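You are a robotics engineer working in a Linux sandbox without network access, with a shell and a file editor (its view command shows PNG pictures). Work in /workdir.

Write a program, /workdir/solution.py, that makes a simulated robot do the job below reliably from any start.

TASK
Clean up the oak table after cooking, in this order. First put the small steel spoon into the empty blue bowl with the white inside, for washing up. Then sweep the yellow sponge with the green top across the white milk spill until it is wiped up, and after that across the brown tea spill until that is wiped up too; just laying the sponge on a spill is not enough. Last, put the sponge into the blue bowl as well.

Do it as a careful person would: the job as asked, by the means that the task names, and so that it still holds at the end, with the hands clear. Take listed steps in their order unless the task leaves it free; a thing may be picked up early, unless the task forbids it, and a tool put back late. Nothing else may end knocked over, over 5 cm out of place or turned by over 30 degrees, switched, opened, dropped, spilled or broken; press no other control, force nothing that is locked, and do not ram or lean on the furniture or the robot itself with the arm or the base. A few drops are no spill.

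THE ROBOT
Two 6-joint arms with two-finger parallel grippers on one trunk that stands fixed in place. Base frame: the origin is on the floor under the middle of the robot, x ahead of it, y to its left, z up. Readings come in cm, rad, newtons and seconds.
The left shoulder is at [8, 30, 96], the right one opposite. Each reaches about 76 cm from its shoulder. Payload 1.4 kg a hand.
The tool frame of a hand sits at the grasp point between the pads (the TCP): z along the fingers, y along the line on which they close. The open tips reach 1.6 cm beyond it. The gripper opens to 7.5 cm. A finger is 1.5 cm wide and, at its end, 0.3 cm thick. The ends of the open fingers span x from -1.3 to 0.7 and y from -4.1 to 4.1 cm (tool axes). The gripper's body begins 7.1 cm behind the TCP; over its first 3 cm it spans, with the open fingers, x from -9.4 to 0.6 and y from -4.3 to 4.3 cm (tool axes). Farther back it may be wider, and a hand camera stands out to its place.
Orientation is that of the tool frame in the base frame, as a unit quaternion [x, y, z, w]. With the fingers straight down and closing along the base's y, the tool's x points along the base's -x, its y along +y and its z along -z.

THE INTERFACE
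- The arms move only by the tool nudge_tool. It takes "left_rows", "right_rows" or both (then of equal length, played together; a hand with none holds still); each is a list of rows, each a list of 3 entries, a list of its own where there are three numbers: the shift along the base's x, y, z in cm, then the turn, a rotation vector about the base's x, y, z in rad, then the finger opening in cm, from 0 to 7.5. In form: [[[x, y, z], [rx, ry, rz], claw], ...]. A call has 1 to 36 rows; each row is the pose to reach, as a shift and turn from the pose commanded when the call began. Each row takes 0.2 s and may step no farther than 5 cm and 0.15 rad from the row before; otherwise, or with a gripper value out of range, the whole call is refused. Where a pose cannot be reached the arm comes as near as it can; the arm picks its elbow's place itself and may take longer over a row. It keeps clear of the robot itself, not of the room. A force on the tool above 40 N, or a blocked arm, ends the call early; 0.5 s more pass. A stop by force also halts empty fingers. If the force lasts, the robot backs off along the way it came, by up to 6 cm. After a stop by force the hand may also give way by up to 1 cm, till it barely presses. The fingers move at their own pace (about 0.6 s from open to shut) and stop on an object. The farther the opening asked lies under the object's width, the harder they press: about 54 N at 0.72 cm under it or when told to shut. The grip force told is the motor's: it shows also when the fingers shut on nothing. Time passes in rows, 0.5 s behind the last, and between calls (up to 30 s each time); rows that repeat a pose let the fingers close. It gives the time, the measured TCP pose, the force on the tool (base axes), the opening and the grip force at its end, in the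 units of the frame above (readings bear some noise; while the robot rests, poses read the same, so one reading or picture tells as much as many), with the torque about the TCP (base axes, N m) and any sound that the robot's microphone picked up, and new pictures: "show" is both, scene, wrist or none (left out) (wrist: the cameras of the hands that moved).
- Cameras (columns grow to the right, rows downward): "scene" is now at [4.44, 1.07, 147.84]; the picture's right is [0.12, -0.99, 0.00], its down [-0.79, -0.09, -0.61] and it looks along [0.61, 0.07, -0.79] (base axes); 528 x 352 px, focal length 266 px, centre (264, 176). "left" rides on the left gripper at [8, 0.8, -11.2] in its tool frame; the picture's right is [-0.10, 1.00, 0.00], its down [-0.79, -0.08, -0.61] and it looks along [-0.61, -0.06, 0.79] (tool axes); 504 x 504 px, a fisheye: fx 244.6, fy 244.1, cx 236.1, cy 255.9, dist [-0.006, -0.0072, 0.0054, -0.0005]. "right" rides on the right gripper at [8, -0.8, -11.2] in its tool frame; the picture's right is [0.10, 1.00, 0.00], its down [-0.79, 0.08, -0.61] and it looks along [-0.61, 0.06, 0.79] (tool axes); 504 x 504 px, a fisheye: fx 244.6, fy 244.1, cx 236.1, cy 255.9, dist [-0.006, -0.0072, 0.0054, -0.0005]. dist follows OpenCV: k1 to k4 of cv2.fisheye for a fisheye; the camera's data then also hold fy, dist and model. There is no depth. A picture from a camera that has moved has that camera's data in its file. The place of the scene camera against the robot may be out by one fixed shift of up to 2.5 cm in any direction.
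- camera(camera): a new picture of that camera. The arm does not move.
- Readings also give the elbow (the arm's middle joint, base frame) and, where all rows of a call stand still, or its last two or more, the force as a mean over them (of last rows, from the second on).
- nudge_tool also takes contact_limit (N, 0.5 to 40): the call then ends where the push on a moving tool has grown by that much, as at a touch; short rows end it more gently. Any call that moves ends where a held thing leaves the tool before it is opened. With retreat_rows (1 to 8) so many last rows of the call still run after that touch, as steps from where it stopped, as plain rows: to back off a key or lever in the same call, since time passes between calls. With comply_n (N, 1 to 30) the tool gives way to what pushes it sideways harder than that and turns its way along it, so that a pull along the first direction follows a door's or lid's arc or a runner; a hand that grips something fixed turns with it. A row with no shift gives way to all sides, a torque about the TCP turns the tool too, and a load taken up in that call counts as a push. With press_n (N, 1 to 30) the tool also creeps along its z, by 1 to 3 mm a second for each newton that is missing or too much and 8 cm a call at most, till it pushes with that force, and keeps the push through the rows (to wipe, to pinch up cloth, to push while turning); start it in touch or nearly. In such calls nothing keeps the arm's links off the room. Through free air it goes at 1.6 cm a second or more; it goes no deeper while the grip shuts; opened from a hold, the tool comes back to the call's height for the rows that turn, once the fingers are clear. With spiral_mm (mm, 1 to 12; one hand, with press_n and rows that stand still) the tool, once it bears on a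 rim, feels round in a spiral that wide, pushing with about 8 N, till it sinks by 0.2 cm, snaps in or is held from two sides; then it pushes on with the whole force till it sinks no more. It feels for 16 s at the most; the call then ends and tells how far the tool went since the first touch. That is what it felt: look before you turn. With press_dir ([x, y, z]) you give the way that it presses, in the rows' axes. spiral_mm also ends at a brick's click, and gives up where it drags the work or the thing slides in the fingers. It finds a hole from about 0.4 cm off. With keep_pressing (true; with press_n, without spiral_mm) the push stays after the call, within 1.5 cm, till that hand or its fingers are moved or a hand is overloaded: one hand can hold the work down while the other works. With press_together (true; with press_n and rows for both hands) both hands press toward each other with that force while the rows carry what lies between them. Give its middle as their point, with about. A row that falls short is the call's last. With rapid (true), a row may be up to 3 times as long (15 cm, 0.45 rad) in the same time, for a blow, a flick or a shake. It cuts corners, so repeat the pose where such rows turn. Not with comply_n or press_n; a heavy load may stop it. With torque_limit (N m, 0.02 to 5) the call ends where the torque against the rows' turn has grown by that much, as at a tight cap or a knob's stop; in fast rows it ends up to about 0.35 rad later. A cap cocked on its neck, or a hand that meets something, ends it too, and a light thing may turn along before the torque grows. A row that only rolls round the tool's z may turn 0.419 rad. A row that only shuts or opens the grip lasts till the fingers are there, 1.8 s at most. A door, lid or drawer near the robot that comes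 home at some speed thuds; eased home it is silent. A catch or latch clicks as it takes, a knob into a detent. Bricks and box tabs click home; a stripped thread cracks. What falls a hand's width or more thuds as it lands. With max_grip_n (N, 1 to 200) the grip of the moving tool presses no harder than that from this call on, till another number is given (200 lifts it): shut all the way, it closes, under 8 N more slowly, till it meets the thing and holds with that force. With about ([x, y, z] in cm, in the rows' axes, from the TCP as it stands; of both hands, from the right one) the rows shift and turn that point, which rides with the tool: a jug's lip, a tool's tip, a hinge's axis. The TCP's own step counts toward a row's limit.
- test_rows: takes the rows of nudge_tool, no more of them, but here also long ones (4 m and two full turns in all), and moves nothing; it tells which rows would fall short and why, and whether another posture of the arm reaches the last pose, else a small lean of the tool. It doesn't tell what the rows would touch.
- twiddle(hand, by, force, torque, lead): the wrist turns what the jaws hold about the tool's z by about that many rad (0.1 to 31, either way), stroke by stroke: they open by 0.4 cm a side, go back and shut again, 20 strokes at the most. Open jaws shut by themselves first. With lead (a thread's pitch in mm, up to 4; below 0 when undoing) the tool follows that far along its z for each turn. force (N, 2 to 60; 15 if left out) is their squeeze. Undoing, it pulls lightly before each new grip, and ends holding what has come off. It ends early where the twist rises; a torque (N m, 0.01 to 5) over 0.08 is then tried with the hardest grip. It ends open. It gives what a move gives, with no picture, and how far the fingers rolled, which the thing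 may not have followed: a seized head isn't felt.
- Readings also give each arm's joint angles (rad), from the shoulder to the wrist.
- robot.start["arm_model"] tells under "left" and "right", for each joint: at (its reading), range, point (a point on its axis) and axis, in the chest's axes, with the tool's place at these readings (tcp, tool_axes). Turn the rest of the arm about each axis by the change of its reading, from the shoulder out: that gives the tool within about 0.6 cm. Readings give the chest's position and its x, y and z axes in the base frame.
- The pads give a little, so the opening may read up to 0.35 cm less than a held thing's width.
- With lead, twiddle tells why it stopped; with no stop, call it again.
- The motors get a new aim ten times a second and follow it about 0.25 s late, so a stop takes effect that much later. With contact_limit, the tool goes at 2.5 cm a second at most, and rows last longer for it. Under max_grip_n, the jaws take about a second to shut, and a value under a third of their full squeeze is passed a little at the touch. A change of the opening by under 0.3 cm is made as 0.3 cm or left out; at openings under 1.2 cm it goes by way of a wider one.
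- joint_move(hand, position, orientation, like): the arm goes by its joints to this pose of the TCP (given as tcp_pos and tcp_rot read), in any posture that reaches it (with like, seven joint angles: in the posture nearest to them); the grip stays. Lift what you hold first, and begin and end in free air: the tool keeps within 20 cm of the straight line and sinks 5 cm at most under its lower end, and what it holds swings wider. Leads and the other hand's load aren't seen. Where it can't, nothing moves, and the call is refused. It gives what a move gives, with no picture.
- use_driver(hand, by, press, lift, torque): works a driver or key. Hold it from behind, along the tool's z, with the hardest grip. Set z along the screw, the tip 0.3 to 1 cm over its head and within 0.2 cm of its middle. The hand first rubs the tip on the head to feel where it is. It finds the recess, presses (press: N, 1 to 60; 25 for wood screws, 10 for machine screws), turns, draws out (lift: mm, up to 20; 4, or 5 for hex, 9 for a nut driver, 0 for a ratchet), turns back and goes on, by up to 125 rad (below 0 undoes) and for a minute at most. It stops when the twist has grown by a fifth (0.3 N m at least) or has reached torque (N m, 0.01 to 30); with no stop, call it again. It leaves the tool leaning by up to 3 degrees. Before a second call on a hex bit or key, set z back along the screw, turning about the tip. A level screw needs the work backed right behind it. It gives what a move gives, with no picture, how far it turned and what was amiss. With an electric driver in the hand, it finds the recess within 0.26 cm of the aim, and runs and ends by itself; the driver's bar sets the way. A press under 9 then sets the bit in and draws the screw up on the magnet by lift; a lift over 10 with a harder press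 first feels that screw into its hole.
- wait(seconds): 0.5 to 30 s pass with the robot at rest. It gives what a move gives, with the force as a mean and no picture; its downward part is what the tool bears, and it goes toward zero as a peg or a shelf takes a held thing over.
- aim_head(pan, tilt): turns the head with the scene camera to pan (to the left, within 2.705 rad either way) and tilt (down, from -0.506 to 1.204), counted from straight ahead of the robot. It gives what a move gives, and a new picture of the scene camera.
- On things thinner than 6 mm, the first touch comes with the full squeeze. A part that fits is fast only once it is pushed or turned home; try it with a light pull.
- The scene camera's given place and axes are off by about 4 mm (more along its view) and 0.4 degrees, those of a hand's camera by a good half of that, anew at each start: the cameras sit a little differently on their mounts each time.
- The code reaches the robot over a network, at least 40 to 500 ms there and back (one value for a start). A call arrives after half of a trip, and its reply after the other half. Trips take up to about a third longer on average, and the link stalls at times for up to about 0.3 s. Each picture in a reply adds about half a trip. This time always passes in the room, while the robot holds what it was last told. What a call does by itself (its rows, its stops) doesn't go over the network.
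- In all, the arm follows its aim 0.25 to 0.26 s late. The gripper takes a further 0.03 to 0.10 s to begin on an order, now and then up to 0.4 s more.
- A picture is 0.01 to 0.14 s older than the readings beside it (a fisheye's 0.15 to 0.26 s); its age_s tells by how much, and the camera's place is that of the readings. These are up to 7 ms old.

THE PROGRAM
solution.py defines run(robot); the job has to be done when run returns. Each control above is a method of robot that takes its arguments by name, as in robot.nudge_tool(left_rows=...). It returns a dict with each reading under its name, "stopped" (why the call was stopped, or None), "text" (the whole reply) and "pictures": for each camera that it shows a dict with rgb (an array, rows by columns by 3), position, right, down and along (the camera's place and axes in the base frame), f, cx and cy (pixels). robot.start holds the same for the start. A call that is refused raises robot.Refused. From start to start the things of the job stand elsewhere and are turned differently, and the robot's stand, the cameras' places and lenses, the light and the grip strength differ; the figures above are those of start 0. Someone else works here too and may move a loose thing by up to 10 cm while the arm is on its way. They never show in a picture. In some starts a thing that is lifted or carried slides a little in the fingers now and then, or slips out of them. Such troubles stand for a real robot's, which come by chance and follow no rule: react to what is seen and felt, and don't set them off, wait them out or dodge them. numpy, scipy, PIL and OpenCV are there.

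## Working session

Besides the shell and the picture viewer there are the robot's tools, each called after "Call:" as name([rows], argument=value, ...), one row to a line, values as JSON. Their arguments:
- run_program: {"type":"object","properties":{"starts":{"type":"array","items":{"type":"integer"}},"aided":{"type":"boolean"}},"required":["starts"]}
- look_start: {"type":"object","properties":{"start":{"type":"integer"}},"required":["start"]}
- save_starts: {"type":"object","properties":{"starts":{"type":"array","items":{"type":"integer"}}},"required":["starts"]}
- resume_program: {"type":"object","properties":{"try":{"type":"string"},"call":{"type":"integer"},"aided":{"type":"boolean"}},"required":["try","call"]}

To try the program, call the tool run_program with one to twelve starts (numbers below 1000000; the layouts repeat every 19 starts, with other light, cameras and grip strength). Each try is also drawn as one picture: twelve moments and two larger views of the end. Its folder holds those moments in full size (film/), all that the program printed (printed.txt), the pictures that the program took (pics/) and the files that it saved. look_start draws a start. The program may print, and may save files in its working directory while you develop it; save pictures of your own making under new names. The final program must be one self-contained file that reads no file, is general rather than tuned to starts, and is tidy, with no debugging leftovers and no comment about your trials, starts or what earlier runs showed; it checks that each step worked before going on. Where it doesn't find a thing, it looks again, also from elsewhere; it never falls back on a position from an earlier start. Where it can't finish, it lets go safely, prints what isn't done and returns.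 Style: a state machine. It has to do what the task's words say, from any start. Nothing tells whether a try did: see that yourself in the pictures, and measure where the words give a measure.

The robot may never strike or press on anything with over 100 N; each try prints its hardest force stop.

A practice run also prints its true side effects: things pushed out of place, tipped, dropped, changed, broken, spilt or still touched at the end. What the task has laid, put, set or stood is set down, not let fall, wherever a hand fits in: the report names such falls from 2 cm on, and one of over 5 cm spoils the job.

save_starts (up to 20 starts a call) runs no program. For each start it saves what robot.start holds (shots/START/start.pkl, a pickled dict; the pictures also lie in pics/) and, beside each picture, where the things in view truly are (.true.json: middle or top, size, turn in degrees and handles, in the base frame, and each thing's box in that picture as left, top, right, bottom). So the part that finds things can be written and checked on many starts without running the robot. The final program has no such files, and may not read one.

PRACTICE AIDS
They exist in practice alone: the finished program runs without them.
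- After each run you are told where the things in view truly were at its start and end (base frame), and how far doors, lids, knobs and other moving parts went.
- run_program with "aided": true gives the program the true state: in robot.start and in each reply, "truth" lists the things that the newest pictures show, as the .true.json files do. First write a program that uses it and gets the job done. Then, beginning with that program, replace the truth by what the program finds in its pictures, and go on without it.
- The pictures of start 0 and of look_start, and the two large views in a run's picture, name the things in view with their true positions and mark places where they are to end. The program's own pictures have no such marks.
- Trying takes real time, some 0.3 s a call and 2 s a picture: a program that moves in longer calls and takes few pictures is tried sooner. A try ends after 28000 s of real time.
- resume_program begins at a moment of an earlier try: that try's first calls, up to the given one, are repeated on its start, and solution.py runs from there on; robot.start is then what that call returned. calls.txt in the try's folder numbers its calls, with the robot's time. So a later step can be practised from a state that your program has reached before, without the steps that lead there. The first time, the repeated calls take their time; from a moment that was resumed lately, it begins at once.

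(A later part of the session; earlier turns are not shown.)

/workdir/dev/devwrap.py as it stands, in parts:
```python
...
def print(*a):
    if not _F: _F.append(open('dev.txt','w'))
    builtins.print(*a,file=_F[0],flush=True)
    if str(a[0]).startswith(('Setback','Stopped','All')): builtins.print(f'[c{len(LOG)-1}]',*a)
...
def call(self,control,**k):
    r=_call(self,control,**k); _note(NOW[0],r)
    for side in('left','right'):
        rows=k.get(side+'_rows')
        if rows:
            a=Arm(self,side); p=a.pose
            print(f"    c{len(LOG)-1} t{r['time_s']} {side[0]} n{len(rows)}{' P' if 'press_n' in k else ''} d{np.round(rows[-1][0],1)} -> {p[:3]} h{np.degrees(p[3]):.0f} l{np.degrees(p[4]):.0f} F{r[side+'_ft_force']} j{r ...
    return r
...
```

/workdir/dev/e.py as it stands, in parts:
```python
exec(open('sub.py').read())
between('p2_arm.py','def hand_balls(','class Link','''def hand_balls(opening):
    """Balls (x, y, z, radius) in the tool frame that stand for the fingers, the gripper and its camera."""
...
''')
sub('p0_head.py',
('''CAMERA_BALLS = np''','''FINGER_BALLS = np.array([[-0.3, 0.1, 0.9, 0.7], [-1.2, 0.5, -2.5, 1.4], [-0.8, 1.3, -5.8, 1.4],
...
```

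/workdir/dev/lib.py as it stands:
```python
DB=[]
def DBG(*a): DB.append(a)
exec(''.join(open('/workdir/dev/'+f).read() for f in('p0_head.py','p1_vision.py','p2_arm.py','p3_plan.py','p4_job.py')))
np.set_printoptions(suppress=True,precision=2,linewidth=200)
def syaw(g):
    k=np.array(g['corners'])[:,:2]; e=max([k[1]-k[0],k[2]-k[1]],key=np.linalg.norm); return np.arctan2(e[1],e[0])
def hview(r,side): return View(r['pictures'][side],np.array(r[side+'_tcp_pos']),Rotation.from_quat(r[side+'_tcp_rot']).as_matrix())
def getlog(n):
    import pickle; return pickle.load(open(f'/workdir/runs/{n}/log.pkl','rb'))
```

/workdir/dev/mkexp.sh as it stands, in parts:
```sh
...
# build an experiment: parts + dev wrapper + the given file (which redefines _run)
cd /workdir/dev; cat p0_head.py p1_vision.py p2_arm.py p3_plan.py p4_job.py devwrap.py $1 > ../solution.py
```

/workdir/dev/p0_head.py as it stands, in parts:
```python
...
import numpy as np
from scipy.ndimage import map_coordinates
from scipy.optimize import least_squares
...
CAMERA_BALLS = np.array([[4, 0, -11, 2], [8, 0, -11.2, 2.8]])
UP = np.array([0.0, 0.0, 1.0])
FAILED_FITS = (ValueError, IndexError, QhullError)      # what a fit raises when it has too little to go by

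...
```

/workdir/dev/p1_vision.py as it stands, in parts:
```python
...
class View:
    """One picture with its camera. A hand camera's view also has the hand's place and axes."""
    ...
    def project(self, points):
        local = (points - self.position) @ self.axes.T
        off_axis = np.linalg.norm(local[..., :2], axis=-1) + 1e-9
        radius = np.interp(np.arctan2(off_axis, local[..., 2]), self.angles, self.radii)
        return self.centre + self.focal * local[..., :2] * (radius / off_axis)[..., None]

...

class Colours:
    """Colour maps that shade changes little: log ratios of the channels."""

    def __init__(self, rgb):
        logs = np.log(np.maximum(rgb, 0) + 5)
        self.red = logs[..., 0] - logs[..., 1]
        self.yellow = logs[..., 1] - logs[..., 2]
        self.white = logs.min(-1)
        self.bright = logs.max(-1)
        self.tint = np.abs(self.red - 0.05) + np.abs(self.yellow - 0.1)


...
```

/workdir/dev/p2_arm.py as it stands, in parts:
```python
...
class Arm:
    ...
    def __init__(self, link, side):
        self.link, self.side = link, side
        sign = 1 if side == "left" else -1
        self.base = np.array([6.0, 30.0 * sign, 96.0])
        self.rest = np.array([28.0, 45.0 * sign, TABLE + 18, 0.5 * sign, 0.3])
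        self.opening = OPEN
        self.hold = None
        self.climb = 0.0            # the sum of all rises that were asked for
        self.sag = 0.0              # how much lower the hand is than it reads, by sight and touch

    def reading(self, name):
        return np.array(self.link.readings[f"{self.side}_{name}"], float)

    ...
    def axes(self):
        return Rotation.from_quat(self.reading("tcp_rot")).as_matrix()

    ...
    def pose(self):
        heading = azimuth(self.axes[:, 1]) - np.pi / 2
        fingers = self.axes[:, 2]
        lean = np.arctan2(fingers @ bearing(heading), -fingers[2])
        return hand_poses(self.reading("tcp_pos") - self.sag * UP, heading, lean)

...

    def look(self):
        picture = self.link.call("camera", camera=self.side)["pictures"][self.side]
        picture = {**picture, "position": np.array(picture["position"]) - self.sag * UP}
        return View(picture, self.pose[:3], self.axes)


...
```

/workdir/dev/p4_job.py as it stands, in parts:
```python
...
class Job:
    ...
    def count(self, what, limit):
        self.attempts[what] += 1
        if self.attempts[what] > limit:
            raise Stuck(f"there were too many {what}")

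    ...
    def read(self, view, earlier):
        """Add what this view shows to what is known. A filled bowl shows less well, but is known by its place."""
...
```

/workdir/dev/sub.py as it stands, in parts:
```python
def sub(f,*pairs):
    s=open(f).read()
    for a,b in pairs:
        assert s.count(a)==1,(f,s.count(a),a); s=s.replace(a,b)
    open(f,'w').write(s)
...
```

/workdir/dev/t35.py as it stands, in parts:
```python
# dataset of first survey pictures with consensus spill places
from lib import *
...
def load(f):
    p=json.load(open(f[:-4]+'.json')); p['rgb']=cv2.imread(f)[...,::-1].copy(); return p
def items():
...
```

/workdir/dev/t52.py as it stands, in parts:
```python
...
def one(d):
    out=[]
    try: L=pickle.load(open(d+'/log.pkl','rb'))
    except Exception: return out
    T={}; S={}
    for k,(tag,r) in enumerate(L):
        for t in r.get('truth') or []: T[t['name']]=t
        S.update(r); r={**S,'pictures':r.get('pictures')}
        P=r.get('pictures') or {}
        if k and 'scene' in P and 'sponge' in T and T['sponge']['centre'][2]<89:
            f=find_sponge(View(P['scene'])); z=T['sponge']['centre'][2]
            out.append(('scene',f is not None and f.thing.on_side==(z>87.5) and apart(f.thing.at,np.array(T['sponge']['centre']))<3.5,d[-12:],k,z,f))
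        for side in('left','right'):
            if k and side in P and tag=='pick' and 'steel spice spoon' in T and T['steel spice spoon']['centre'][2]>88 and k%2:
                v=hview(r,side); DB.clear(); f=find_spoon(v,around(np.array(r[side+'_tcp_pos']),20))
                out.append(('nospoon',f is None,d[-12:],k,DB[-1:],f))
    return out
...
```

Call:
resume_program(try="037_start208", call=45, aided=true)

```text
start 208: the program ran to its end; ended at 101 s after 11 calls; force stops 0; side effects: sponge is still touched; sponge was laid on the spill, not wiped over it; picture: runs/038_start208/film.png
truly, at the start (base frame, cm): steel spice spoon middle [35.1, 4.2, 85.6], turned 78.0 degrees; cereal bowl middle [46.8, -42.5, 88.4], turned -61.0 degrees; sponge middle [47.6, -5.5, 86.6]; salt cup middle [65.6, 35.2, 86.8], turned -90.0 degrees; red chilli powder cup middle [69.0, 28.3, 86.8], turned -90.0 degrees; round steel masala box middle [71.1, 34.3, 86.7], turned -90.0 degrees; turmeric cup middle [69.8, 41.1, 86.8], turned -90.0 degrees; coriander powder cup middle [75.7, 29.6, 86.8], turned -90.0 degrees; dry mango powder cup middle [75.6, 37.0, 86.8], turned -90.0 degrees; long dried red chilli middle [73.9, -31.5, 85.5], turned -90.0 degrees; wooden tikki presser middle [68.0, -53.5, 90.8], turned -90.0 degrees
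truly, at the end (base frame, cm): steel spice spoon middle [49.6, -43.7, 89.6], turned -21.0 degrees; sponge middle [47.2, -4.6, 91.3]; long dried red chilli middle [73.9, -31.5, 85.5], turned -90.0 degrees; boiled round knobbed arbi middle [82.5, -0.8, 88.4]; leaf-shaped steel bowl middle [83.0, -0.2, 87.6], turned -90.0 degrees; boiled pear-shaped arbi middle [84.1, -3.2, 86.7]; boiled oval cream arbi middle [85.3, 3.4, 87.1]; salt cup middle [65.6, 35.2, 86.8], turned -90.0 degrees; red chilli powder cup middle [69.0, 28.3, 86.8], turned -90.0 degrees
```

```bash
cd /workdir/runs/038_start208; grep " c" dev.txt | cut -c1-120; python3 - <<'E'
import glob,cv2,numpy as np
S=sorted(glob.glob('pics/*_right.png'))[-6:]
cv2.imwrite('/tmp/a.png',np.hstack([cv2.imread(f)[110:370,110:360] for f in S]))
E
```

```text
    c2 t83.5 r n12 d[0 0 0] -> [44.84 -7.32 87.35] h27 l43 F[1.1, 0.7, -1.6] j2.03 op6.55 g0.1  
    c4 t87.1 r n12 d[0 0 0] -> [44.74 -7.4  87.29] h28 l42 F[2.9, 2.3, -0.8] j2.03 op5.4 g0.0  
    c6 t95.0 r n12 d[0 0 0] -> [44.73 -7.45 87.27] h28 l42 F[1.6, 2.0, -0.2] j2.03 op4.51 g0.8  
    c8 t99.2 r n12 d[0 0 0] -> [44.72 -7.54 87.29] h27 l42 F[1.5, 1.3, -0.4] j2.03 op3.02 g5.3  
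    c10 t100.7 r n4 d[0.  0.  3.7] -> [44.58 -7.7  90.46] h27 l42 F[3.3, 1.9, -2.5] j1.96 op3.02 g5.5  
```

View /tmp/a.png

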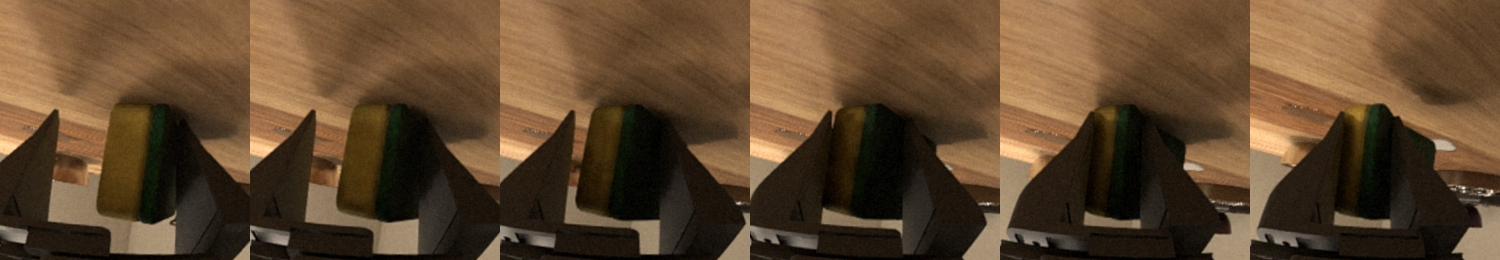

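```bash
cd /workdir/dev; cat > t53.py <<'E'
from t35 import *
out=[];ims=[]
for d in sorted(glob.glob('/workdir/runs/03[47]_*')):
    L=pickle.load(open(d+'/log.pkl','rb')); S={}; got={}
    for k,(tag,r) in enumerate(L):
        S.update(r)
        for side in('left','right'):
            if k and tag=='pick' and side in (r.get('pictures') or {}) and side not in got and S[side+'_opening']>7.4:
                v=hview({**S,'pictures':r['pictures']},side); o=S[side+'_opening']/2
                P=v.project(v.tcp+np.array([[0.3,-o-0.1,1.6],[0.3,o+0.1,1.6]])@v.tool.T); got[side]=1
                im=cv2.resize(r['pictures'][side]['rgb'][...,::-1],None,fx=3,fy=3,interpolation=cv2.INTER_CUBIC); c=[]
                for p in P:
                    x,y=(p*3+1).round().astype(int); t=im[y-30:y+45,x-36:x+36].copy(); t=np.clip(t*1.6,0,255).astype(np.uint8); cv2.line(t,(36,0),(36,75),(0,255,0),1); cv2.line(t,(30,30),(42,30),(0,255,0),1); c.append(t)
                t=np.hstack(c+[np.zeros((75,6,3),np.uint8)]); cv2.putText(t,d[-3:]+side[0],(2,10),0,0.4,(0,255,255)); ims.append(t)
    if '208' in d: print([t for t in L[0][1]['truth'] if t['name']=='sponge'])
while len(ims)%9: ims.append(ims[0]*0)
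cv2.imwrite('/tmp/a.png',np.vstack([np.hstack(ims[k:k+9]) for k in range(0,len(ims),9)]))
E
python3 t53.py | cut -c1-400
```

```text
[{'name': 'sponge', 'centre': [47.6, -5.5, 86.6], 'corners': [[52.9, -6.2, 85.3], [50.3, -0.8, 86.7], [42.3, -4.8, 87.9], [44.9, -10.2, 85.3]], 'top_z': 88.2}]
[{'name': 'sponge', 'centre': [47.6, -5.5, 86.6], 'corners': [[52.9, -6.2, 85.3], [50.3, -0.8, 86.7], [42.3, -4.8, 87.9], [44.9, -10.2, 85.3]], 'top_z': 88.2}]
```

View /tmp/a.png

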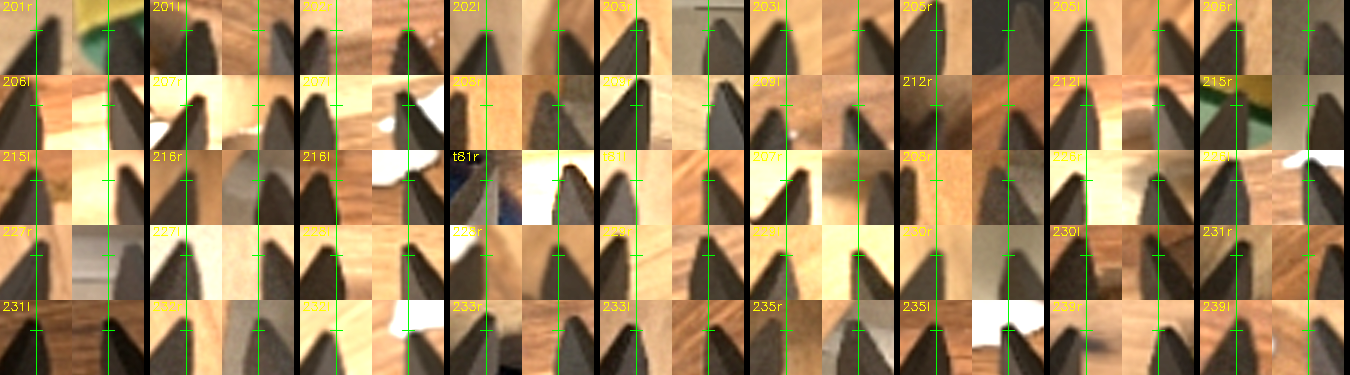

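```bash
cd /workdir/dev; cat > t54.py <<'E'
from t35 import *
V=[]
for d in sorted(glob.glob('/workdir/runs/03[347]_*')):
    L=pickle.load(open(d+'/log.pkl','rb')); S={}
    for k,(tag,r) in enumerate(L):
        S.update(r)
        for side in('left','right'):
            if k and tag=='pick' and side in (r.get('pictures') or {}):
                V.append((d[-12:],side,k,{**{q:S[q] for q in S if q.startswith(side)},'pictures':{side:r['pictures'][side]}}))
pickle.dump(V,open('hands.pkl','wb')); print(len(V))
SH=np.arange(-1,1.01,0.04); Z=np.linspace(1.2,-3,8)
for X in (-0.5,-1.0,-1.5,-2,-2.5):
    R=[]
    for d,side,k,r in V[::5]:
        v=hview(r,side); sides=np.array([-1,1])[:,None,None]
        P=np.stack(np.broadcast_arrays(X,sides*r[side+'_opening']/2+SH[:,None],Z),-1)
        px=v.project(v.tcp+P@v.tool.T); sh=map_coordinates(v.rgb.sum(-1),[px[...,1],px[...,0]],order=1)
        st=-sides*np.gradient(sh,axis=1); R.append(SH[st.argmax(1)])
    R=np.array(R); print(X,'half gap',np.median((R[:,1]-R[:,0])/2,0),'mid',np.median(R.mean(1),0))
E
python3 t54.py
```

```text
300
-0.5 half gap [-0.04 -0.14 -0.24 -0.34 -0.44 -0.52 -0.62 -0.7 ] mid [ 0.02  0.02  0.01  0.   -0.02  0.01  0.01 -0.02]
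-1.0 half gap [ 0.06 -0.05 -0.16 -0.26 -0.34 -0.44 -0.5  -0.59] mid [ 0.02  0.04  0.04  0.02 -0.02 -0.01 -0.04 -0.08]
-1.5 half gap [ 0.14  0.03 -0.08 -0.14 -0.24 -0.32 -0.4  -0.48] mid [ 0.07  0.07  0.01  0.02 -0.01 -0.02 -0.02 -0.04]
-2 half gap [ 0.22  0.11  0.02 -0.06 -0.12 -0.21 -0.3  -0.38] mid [ 0.06  0.03  0.02 -0.02  0.02  0.   -0.01 -0.02]
-2.5 half gap [ 0.3   0.2   0.12  0.06 -0.02 -0.1  -0.18 -0.26] mid [ 0.05  0.05  0.03  0.03  0.01 -0.02  0.01  0.  ]
```

```bash
cd /workdir/dev; cat > /tmp/s.py <<'E'
exec(open('sub.py').read())
sub('p0_head.py',("UP = np.array([0.0, 0.0, 1.0])\n","""FINGER_EDGE = np.linspace([-0.9, 0, 1.1], [-2.7, 0, -1.2], 12)      # a pad's far edge, in the tool frame
MOUNT_ERRORS = np.linspace(-0.9, 0.9, 46)                           # how far sideways a hand's camera may be out
UP = np.array([0.0, 0.0, 1.0])
"""))
sub('p1_vision.py',("""

class Colours:""","""
    def finger_edges(self, opening):
        \"\"\"How well each finger's inner edge fits the picture, for each of the camera's mount errors.\"\"\"
        sides = np.array([[-1], [1]])
        edges = FINGER_EDGE + np.multiply.outer(sides * opening / 2 - MOUNT_ERRORS, [0, 1, 0])[..., None, :]
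        columns, rows = np.moveaxis(self.project(self.tcp + edges @ self.tool.T), -1, 0)
        shades = map_coordinates(self.rgb.mean(-1), [rows, columns], order=1)
        return sides * np.gradient(shades, axis=1).mean(-1)


class Colours:"""))
sub('p2_arm.py',("""        return View(picture, self.pose[:3], self.axes)
""","""        view = View(picture, self.pose[:3], self.axes)
        if self.hold is None:
            self.edge_votes += view.finger_edges(self.reading("opening"))
        view.position += MOUNT_ERRORS[self.edge_votes.argmax(1)].mean() * self.axes[:, 1]
        return view
"""),("""    def look(self):
""","""    def look(self):
        \"\"\"A view from the hand, with the camera's place set right by where it sees the fingers.\"\"\"
"""),
("""by sight and touch
""","""by sight and touch
        self.edge_votes = -np.abs([MOUNT_ERRORS, MOUNT_ERRORS])
"""))
E
python3 /tmp/s.py; cat > t55.py <<'E'
from t35 import *
V=pickle.load(open('hands.pkl','rb')); G={}
for d,side,k,r in V: G.setdefault((d,side),[]).append(hview(r,side).finger_edges(r[side+'_opening']))
M=[]
for key,E in G.items():
    votes=-np.abs([MOUNT_ERRORS,MOUNT_ERRORS])+np.cumsum(E,0); m=MOUNT_ERRORS[votes.argmax(2)]
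    M.append(m[-1].mean())
    if np.ptp(m.mean(1))>0.07 or abs(m[-1].mean())>0.3 or abs(np.diff(m[-1]))>0.25: print(key,m.mean(1),'gap',np.diff(m[-1]),'peak',votes[0].max(1))
print(len(M),np.mean(M),np.std(M))
E
python3 t55.py
```

```text
('/033_start81', 'right') [-0.22 -0.22 -0.12 -0.12 -0.04 -0.04] gap [-0.04] peak [22.82 52.91]
('/033_start85', 'right') [0.2  0.18 0.24 0.26] gap [0.24] peak [16.94 12.01]
('034_start201', 'right') [-0.3  -0.3  -0.3  -0.34] gap [0.16] peak [12.09  8.31]
('034_start206', 'right') [-0.14 -0.12 -0.04 -0.06] gap [0.] peak [18.09 18.58]
('034_start206', 'left') [-0.02 -0.02 -0.02  0.  ] gap [-0.28] peak [28.51 33.67]
('034_start207', 'right') [-0.34 -0.36 -0.38 -0.38 -0.38 -0.38 -0.38 -0.38 -0.38 -0.38] gap [0.] peak [27.05 18.48]
('034_start208', 'right') [0.46 0.46 0.5  0.52 0.52 0.5  0.5  0.52 0.5  0.5  0.5 ] gap [-0.08] peak [26.22 11.25]
('034_start212', 'right') [-0.06 -0.08 -0.06 -0.06 -0.14 -0.16 -0.14 -0.1 ] gap [0.] peak [4.33 7.62]
('034_start212', 'left') [-0.02 -0.46] gap [0.8] peak [ 4.12 20.65]
('034_start215', 'right') [-0.2  -0.2  -0.18 -0.12 -0.1  -0.1 ] gap [-0.08] peak [24.08 27.38]
('034_start216', 'right') [-0.16 -0.2  -0.08 -0.06] gap [0.16] peak [12.76  4.71]
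('037_start207', 'right') [-0.38 -0.36 -0.38 -0.38] gap [0.] peak [28.12 18.41]
('037_start208', 'right') [0.46 0.48 0.5  0.52 0.52 0.5  0.5  0.5 ] gap [-0.08] peak [25.33 12.09]
('037_start228', 'left') [0.04 0.02 0.06 0.1  0.1  0.1 ] gap [0.] peak [17.26 21.82]
('037_start229', 'left') [-0.    0.04  0.04  0.08] gap [0.12] peak [18.16 14.94]
('037_start231', 'right') [-0.28 -0.3  -0.32 -0.32] gap [-0.2] peak [ 1.85 12.87]
('037_start233', 'right') [-0.08  0.28 -0.2  -0.2  -0.18 -0.18] gap [0.08] peak [ 2.27 38.79]
('037_start235', 'right') [0.22 0.22 0.22 0.3 ] gap [0.24] peak [20.08  8.31]
61 -0.017704918032786895 0.18734025713398086
```

```bash
cd /workdir/dev; cat > /tmp/s.py <<'E'
exec(open('sub.py').read())
sub('p1_vision.py',("How well each finger's inner edge fits the picture","How well the fingers' inner edges fit the picture"),
("        return sides * np.gradient(shades, axis=1).mean(-1)\n","        return gaussian_filter1d((sides * np.gradient(shades, axis=1).mean(-1)).sum(0), 2)\n"))
sub('p0_head.py',("import map_coordinates","import gaussian_filter1d, map_coordinates"))
sub('p2_arm.py',("MOUNT_ERRORS[self.edge_votes.argmax(1)].mean()","MOUNT_ERRORS[self.edge_votes.argmax()]"),("-np.abs([MOUNT_ERRORS, MOUNT_ERRORS])","-10 * MOUNT_ERRORS ** 2"))
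E
python3 /tmp/s.py; cat > t55.py <<'E'
from t35 import *
V=pickle.load(open('hands.pkl','rb')); G={}
for d,side,k,r in V: G.setdefault((d,side),[]).append(hview(r,side).finger_edges(r[side+'_opening']))
M=[]
for key,E in G.items():
    votes=-10*MOUNT_ERRORS**2+np.cumsum(E,0); m=MOUNT_ERRORS[votes.argmax(1)]
    M.append(m[-1])
    if np.ptp(m)>0.1 or abs(m[-1])>0.35: print(key,m)
print(len(M),np.mean(M),np.std(M))
E
python3 t55.py; sed -n '/STATE pick call/,$p' ../runs/037_start232/dev.txt | grep "look c\|Setback\|n12\|n5 d\[0 0 0\].*g[1-9][0-9]\|stopped\|seen spoon" | head -30 | cut -c1-140
```

```text
('/033_start81', 'right') [-0.22 -0.22 -0.22 -0.02 -0.02 -0.06]
('/033_start85', 'right') [0.18 0.14 0.14 0.34]
('034_start201', 'left') [-0.42 -0.38 -0.3  -0.3 ]
('034_start206', 'left') [-0.14 -0.14  0.14  0.14]
('034_start207', 'right') [-0.34 -0.38 -0.38 -0.38 -0.38 -0.38 -0.38 -0.38 -0.38 -0.38]
('034_start208', 'right') [0.46 0.5  0.5  0.54 0.54 0.54 0.54 0.54 0.54 0.54 0.54]
('034_start212', 'right') [-0.06 -0.06 -0.06 -0.06 -0.1  -0.18 -0.14 -0.14]
('034_start216', 'right') [-0.14 -0.18 -0.1  -0.06]
('037_start207', 'right') [-0.38 -0.38 -0.38 -0.38]
('037_start208', 'right') [0.46 0.5  0.5  0.54 0.54 0.54 0.54 0.54]
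('037_start231', 'right') [-0.42 -0.38 -0.38 -0.38]
('037_start232', 'right') [-0.02  0.02  0.02  0.02  0.02  0.06  0.06  0.06  0.06  0.06  0.06  0.1 ]
('037_start239', 'right') [ 0.14  0.14 -0.02 -0.02]
61 -0.01213114754098362 0.1864694828818489
  look c5 spoon moved 2.3 err [0.05 0.93] z85.6
  look c9 spoon moved 6.9 err [-0.4   0.95] z85.6
Setback: the spoon has moved.
  seen spoon [ 34.9  -11.22] 261   err [-1.2  -0.92] z85.6
  look c15 spoon moved 2.3 err [0.35 0.82] z85.6
  look c19 spoon moved 0.5 err [-0.02  1.11] z85.6
    c24 t57.8 r n12 d[0 0 0] -> [ 36.83 -11.52  87.23] h81 l36 F[-2.6, -1.0, 2.9] j1.96 op2.35 g0.1  
    c26 t64.1 r n12 d[0 0 0] -> [ 37.22 -11.43  87.12] h81 l36 F[-0.4, -0.2, 3.8] j1.96 op1.02 g6.4  
    c27 t65.8 r n5 d[0 0 0] -> [ 37.15 -11.35  87.11] h81 l36 F[-1.9, -1.1, 4.6] j1.96 op0.96 g52.9  
    c30 t71.0 r n15 d[ 10.6 -10.    9.8] -> [ 41.8  -15.82  97.64] h46 l35 F[-0.9, -0.7, 0.4] j1.82 op0.0 g37.6 stopped in row 8 (right hand
Setback: the spoon slipped out of the right hand.
  seen spoon [ 36.69 -19.81] 233   err [-1.41 -1.31] z85.6
  look c34 spoon moved 0.5 err [-0.24  0.23] z85.6
  look c38 spoon moved 0.2 err [-0.06  0.37] z85.6
    c44 t101.2 r n12 d[0 0 0] -> [ 37.45 -20.34  87.41] h55 l46 F[-2.0, -0.9, 2.2] j2.32 op2.34 g0.1  
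    c46 t107.5 r n12 d[0 0 0] -> [ 37.81 -20.33  87.33] h55 l46 F[-0.8, 0.5, 4.2] j2.33 op1.02 g19.4  
    c47 t109.2 r n5 d[0 0 0] -> [ 37.81 -20.31  87.33] h55 l46 F[1.3, -0.3, 5.0] j2.33 op0.98 g51.9  
    c49 t112.9 r n14 d[10.  -1.6 10.6] -> [ 38.61 -20.66  97.77] h47 l45 F[1.0, -0.1, -0.1] j2.12 op0.0 g37.5 stopped in row 7 (right hand):
Setback: the spoon slipped out of the right hand.
  seen spoon [ 32.49 -23.15] 210   err [-1.31 -1.05] z85.2
  look c53 spoon moved 0.9 err [-0.82  0.42] z85.2
  look c57 spoon moved 0.6 err [-0.2   0.31] z85.2
    c63 t143.3 r n12 d[0 0 0] -> [ 32.55 -23.4   87.28] h29 l26 F[-2.2, -0.4, 3.4] j2.38 op2.35 g0.1  
    c65 t153.7 r n12 d[0 0 0] -> [ 32.48 -23.2   87.23] h30 l26 F[-1.0, -1.0, 6.4] j2.38 op0.83 g6.0  
    c66 t155.4 r n5 d[0 0 0] -> [ 32.57 -23.29  87.18] h29 l27 F[-1.1, -0.8, 6.3] j2.39 op0.0 g37.6  
Setback: the right hand missed the spoon.
  seen spoon [ 33.08 -22.33] 198   err [-0.42 -0.83] z85.1
    c72 t171.7 r n12 d[  1.7  22.8 -10.6] -> [ 29.84 -21.98  94.09] h17 l36 F[0.3, -0.7, 2.0] j2.42 op7.5 g0.1  
  look c73 spoon moved 1.9 err [-1.13  0.45] z85.1
  look c77 spoon moved 0.8 err [-0.36  0.25] z85.1
```

```bash
cd /workdir/dev; cat > t56.py <<'E'
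import glob,re,numpy as np
from collections import Counter
rows=[]
for f in sorted(glob.glob('/workdir/runs/0[123]*/dev.txt')):
    if int(f.split('/')[-2][:3])<16: continue
    T=open(f).read().split('STATE survey')
    for b in T:
        m=re.search(r'hold (spoon|sponge) (\w+) turn (\S+) lean (\d+)',b)
        if not m or 'STATE grip' not in b: continue
        g=b[b.index('STATE grip'):]
        if 'missed' in g: continue
        ops=re.findall(r'n5 d\[0 0 0\] -> \[\s*\S+\s+\S+\s+([\d.]+)\s*\].* op(\S+) g(\S+)',g)
        if m[1]=='spoon':
            if not ops: continue
            z,op,force=map(float,ops[0])
        else: z=op=force=0
        slip=re.search(r'c\d+ t(\S+) . n(\d+) .*-> \[\s*\S+\s+\S+\s+([\d.]+)\s*\].*stopped in row (\d+)',g) if 'slipped' in g else None
        rows.append((m[1],f.split('/')[-2],float(m[3]),int(m[4]),op,force,g.count(' n12 d[0 0 0]')>1,'slipped' in g,slip and (int(slip[4]),int(slip[2]),round(float(slip[3])-z,1))))
print(Counter((r[0],r[7]) for r in rows))
S=[r for r in rows if r[0]=='spoon']
print(Counter((r[2],r[6],r[7]) for r in S))
for r in rows:
    if r[7]: print(r)
print('held',sorted(r[4] for r in S if not r[7])[:25])
E
python3 t56.py
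```

```text
Counter({('sponge', False): 199, ('spoon', False): 82, ('spoon', True): 6})
Counter({(3.1, False, False): 32, (0.0, False, False): 27, (3.1, True, False): 14, (0.0, True, False): 9, (0.0, False, True): 2, (3.1, True, True): 2, (3.1, False, True): 1, (0.0, True, True): 1})
('spoon', '016_start47', 3.1, 25, 1.05, 50.1, False, True, (6, 13, 5.0))
('spoon', '020_start74', 0.0, 20, 1.22, 51.7, False, True, (4, 15, 7.1))
('spoon', '033_start75', 0.0, 15, 1.22, 48.1, True, True, (2, 2, 2.7))
('spoon', '034_start209', 0.0, 20, 1.22, 46.8, False, True, (8, 33, 2.1))
('spoon', '037_start232', 3.1, 35, 0.96, 52.9, True, True, (8, 15, 10.5))
('spoon', '037_start232', 3.1, 45, 0.98, 51.9, True, True, (7, 14, 10.4))
held [0.87, 0.92, 0.92, 0.94, 0.96, 0.99, 0.99, 0.99, 0.99, 1.01, 1.01, 1.01, 1.01, 1.02, 1.02, 1.02, 1.04, 1.04, 1.04, 1.04, 1.04, 1.04, 1.06, 1.06, 1.06]
```

```bash
cd /workdir/dev; ls; cat build.sh; wc -l p0_head* p1_vision* p2_arm* p3_plan* p4_job* devwrap*
```

```text
build.sh
common.py
devwrap.py
ds.py
e.py
ends.py
ev.py
exp1.py
exp2.py
exp3.py
exp4.py
exp5.py
explib.py
fe.py
gt.pkl
hands.pkl
kin.py
lib.py
mc.py
mkexp.sh
mont.py
p0_head.py
p1_vision.py
p2_arm.py
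p3_plan.py
p4_job.py
pics.py
sp.py
spills.pkl
spv.py
sub.py
t1.py
t10.py
t11.py
t12.py
t13.py
t14.py
t15.py
t16.py
t17.py
t18.py
t19.py
t2.py
t20.py
t21.py
t22.py
t23.py
t24.py
t3.py
t30.py
t31.py
t32.py
t33.py
t34.py
t35.py
t36.py
t37.py
t38.py
t39.py
t4.py
t40.py
t41.py
t42.py
t43.py
t44.py
t45.py
t46.py
t47.py
t48.py
t49.py
t5.py
t50.py
t51.py
t52.py
t53.py
t54.py
t55.py
t56.py
t6.py
t7.py
t8.py
t9.py
th.py
tp.py
tv.py
wiped.pkl
x1.py
#!/bin/bash
cd /workdir/dev
if [ "$1" = final ]; then cat p0_head.py p1_vision.py p2_arm.py p3_plan.py p4_job.py | grep -v '^ *DBG(' > ../solution.py
else cat p0_head.py p1_vision.py p2_arm.py p3_plan.py p4_job.py devwrap.py > ../solution.py; fi
python3 -m pyflakes ../solution.py 2>/dev/null; python3 -m py_compile ../solution.py && wc -l ../solution.py; rm -rf ../__pycache__
  121 p0_head.py
  419 p1_vision.py
  307 p2_arm.py
  183 p3_plan.py
  347 p4_job.py
   49 devwrap.py
 1426 total
```

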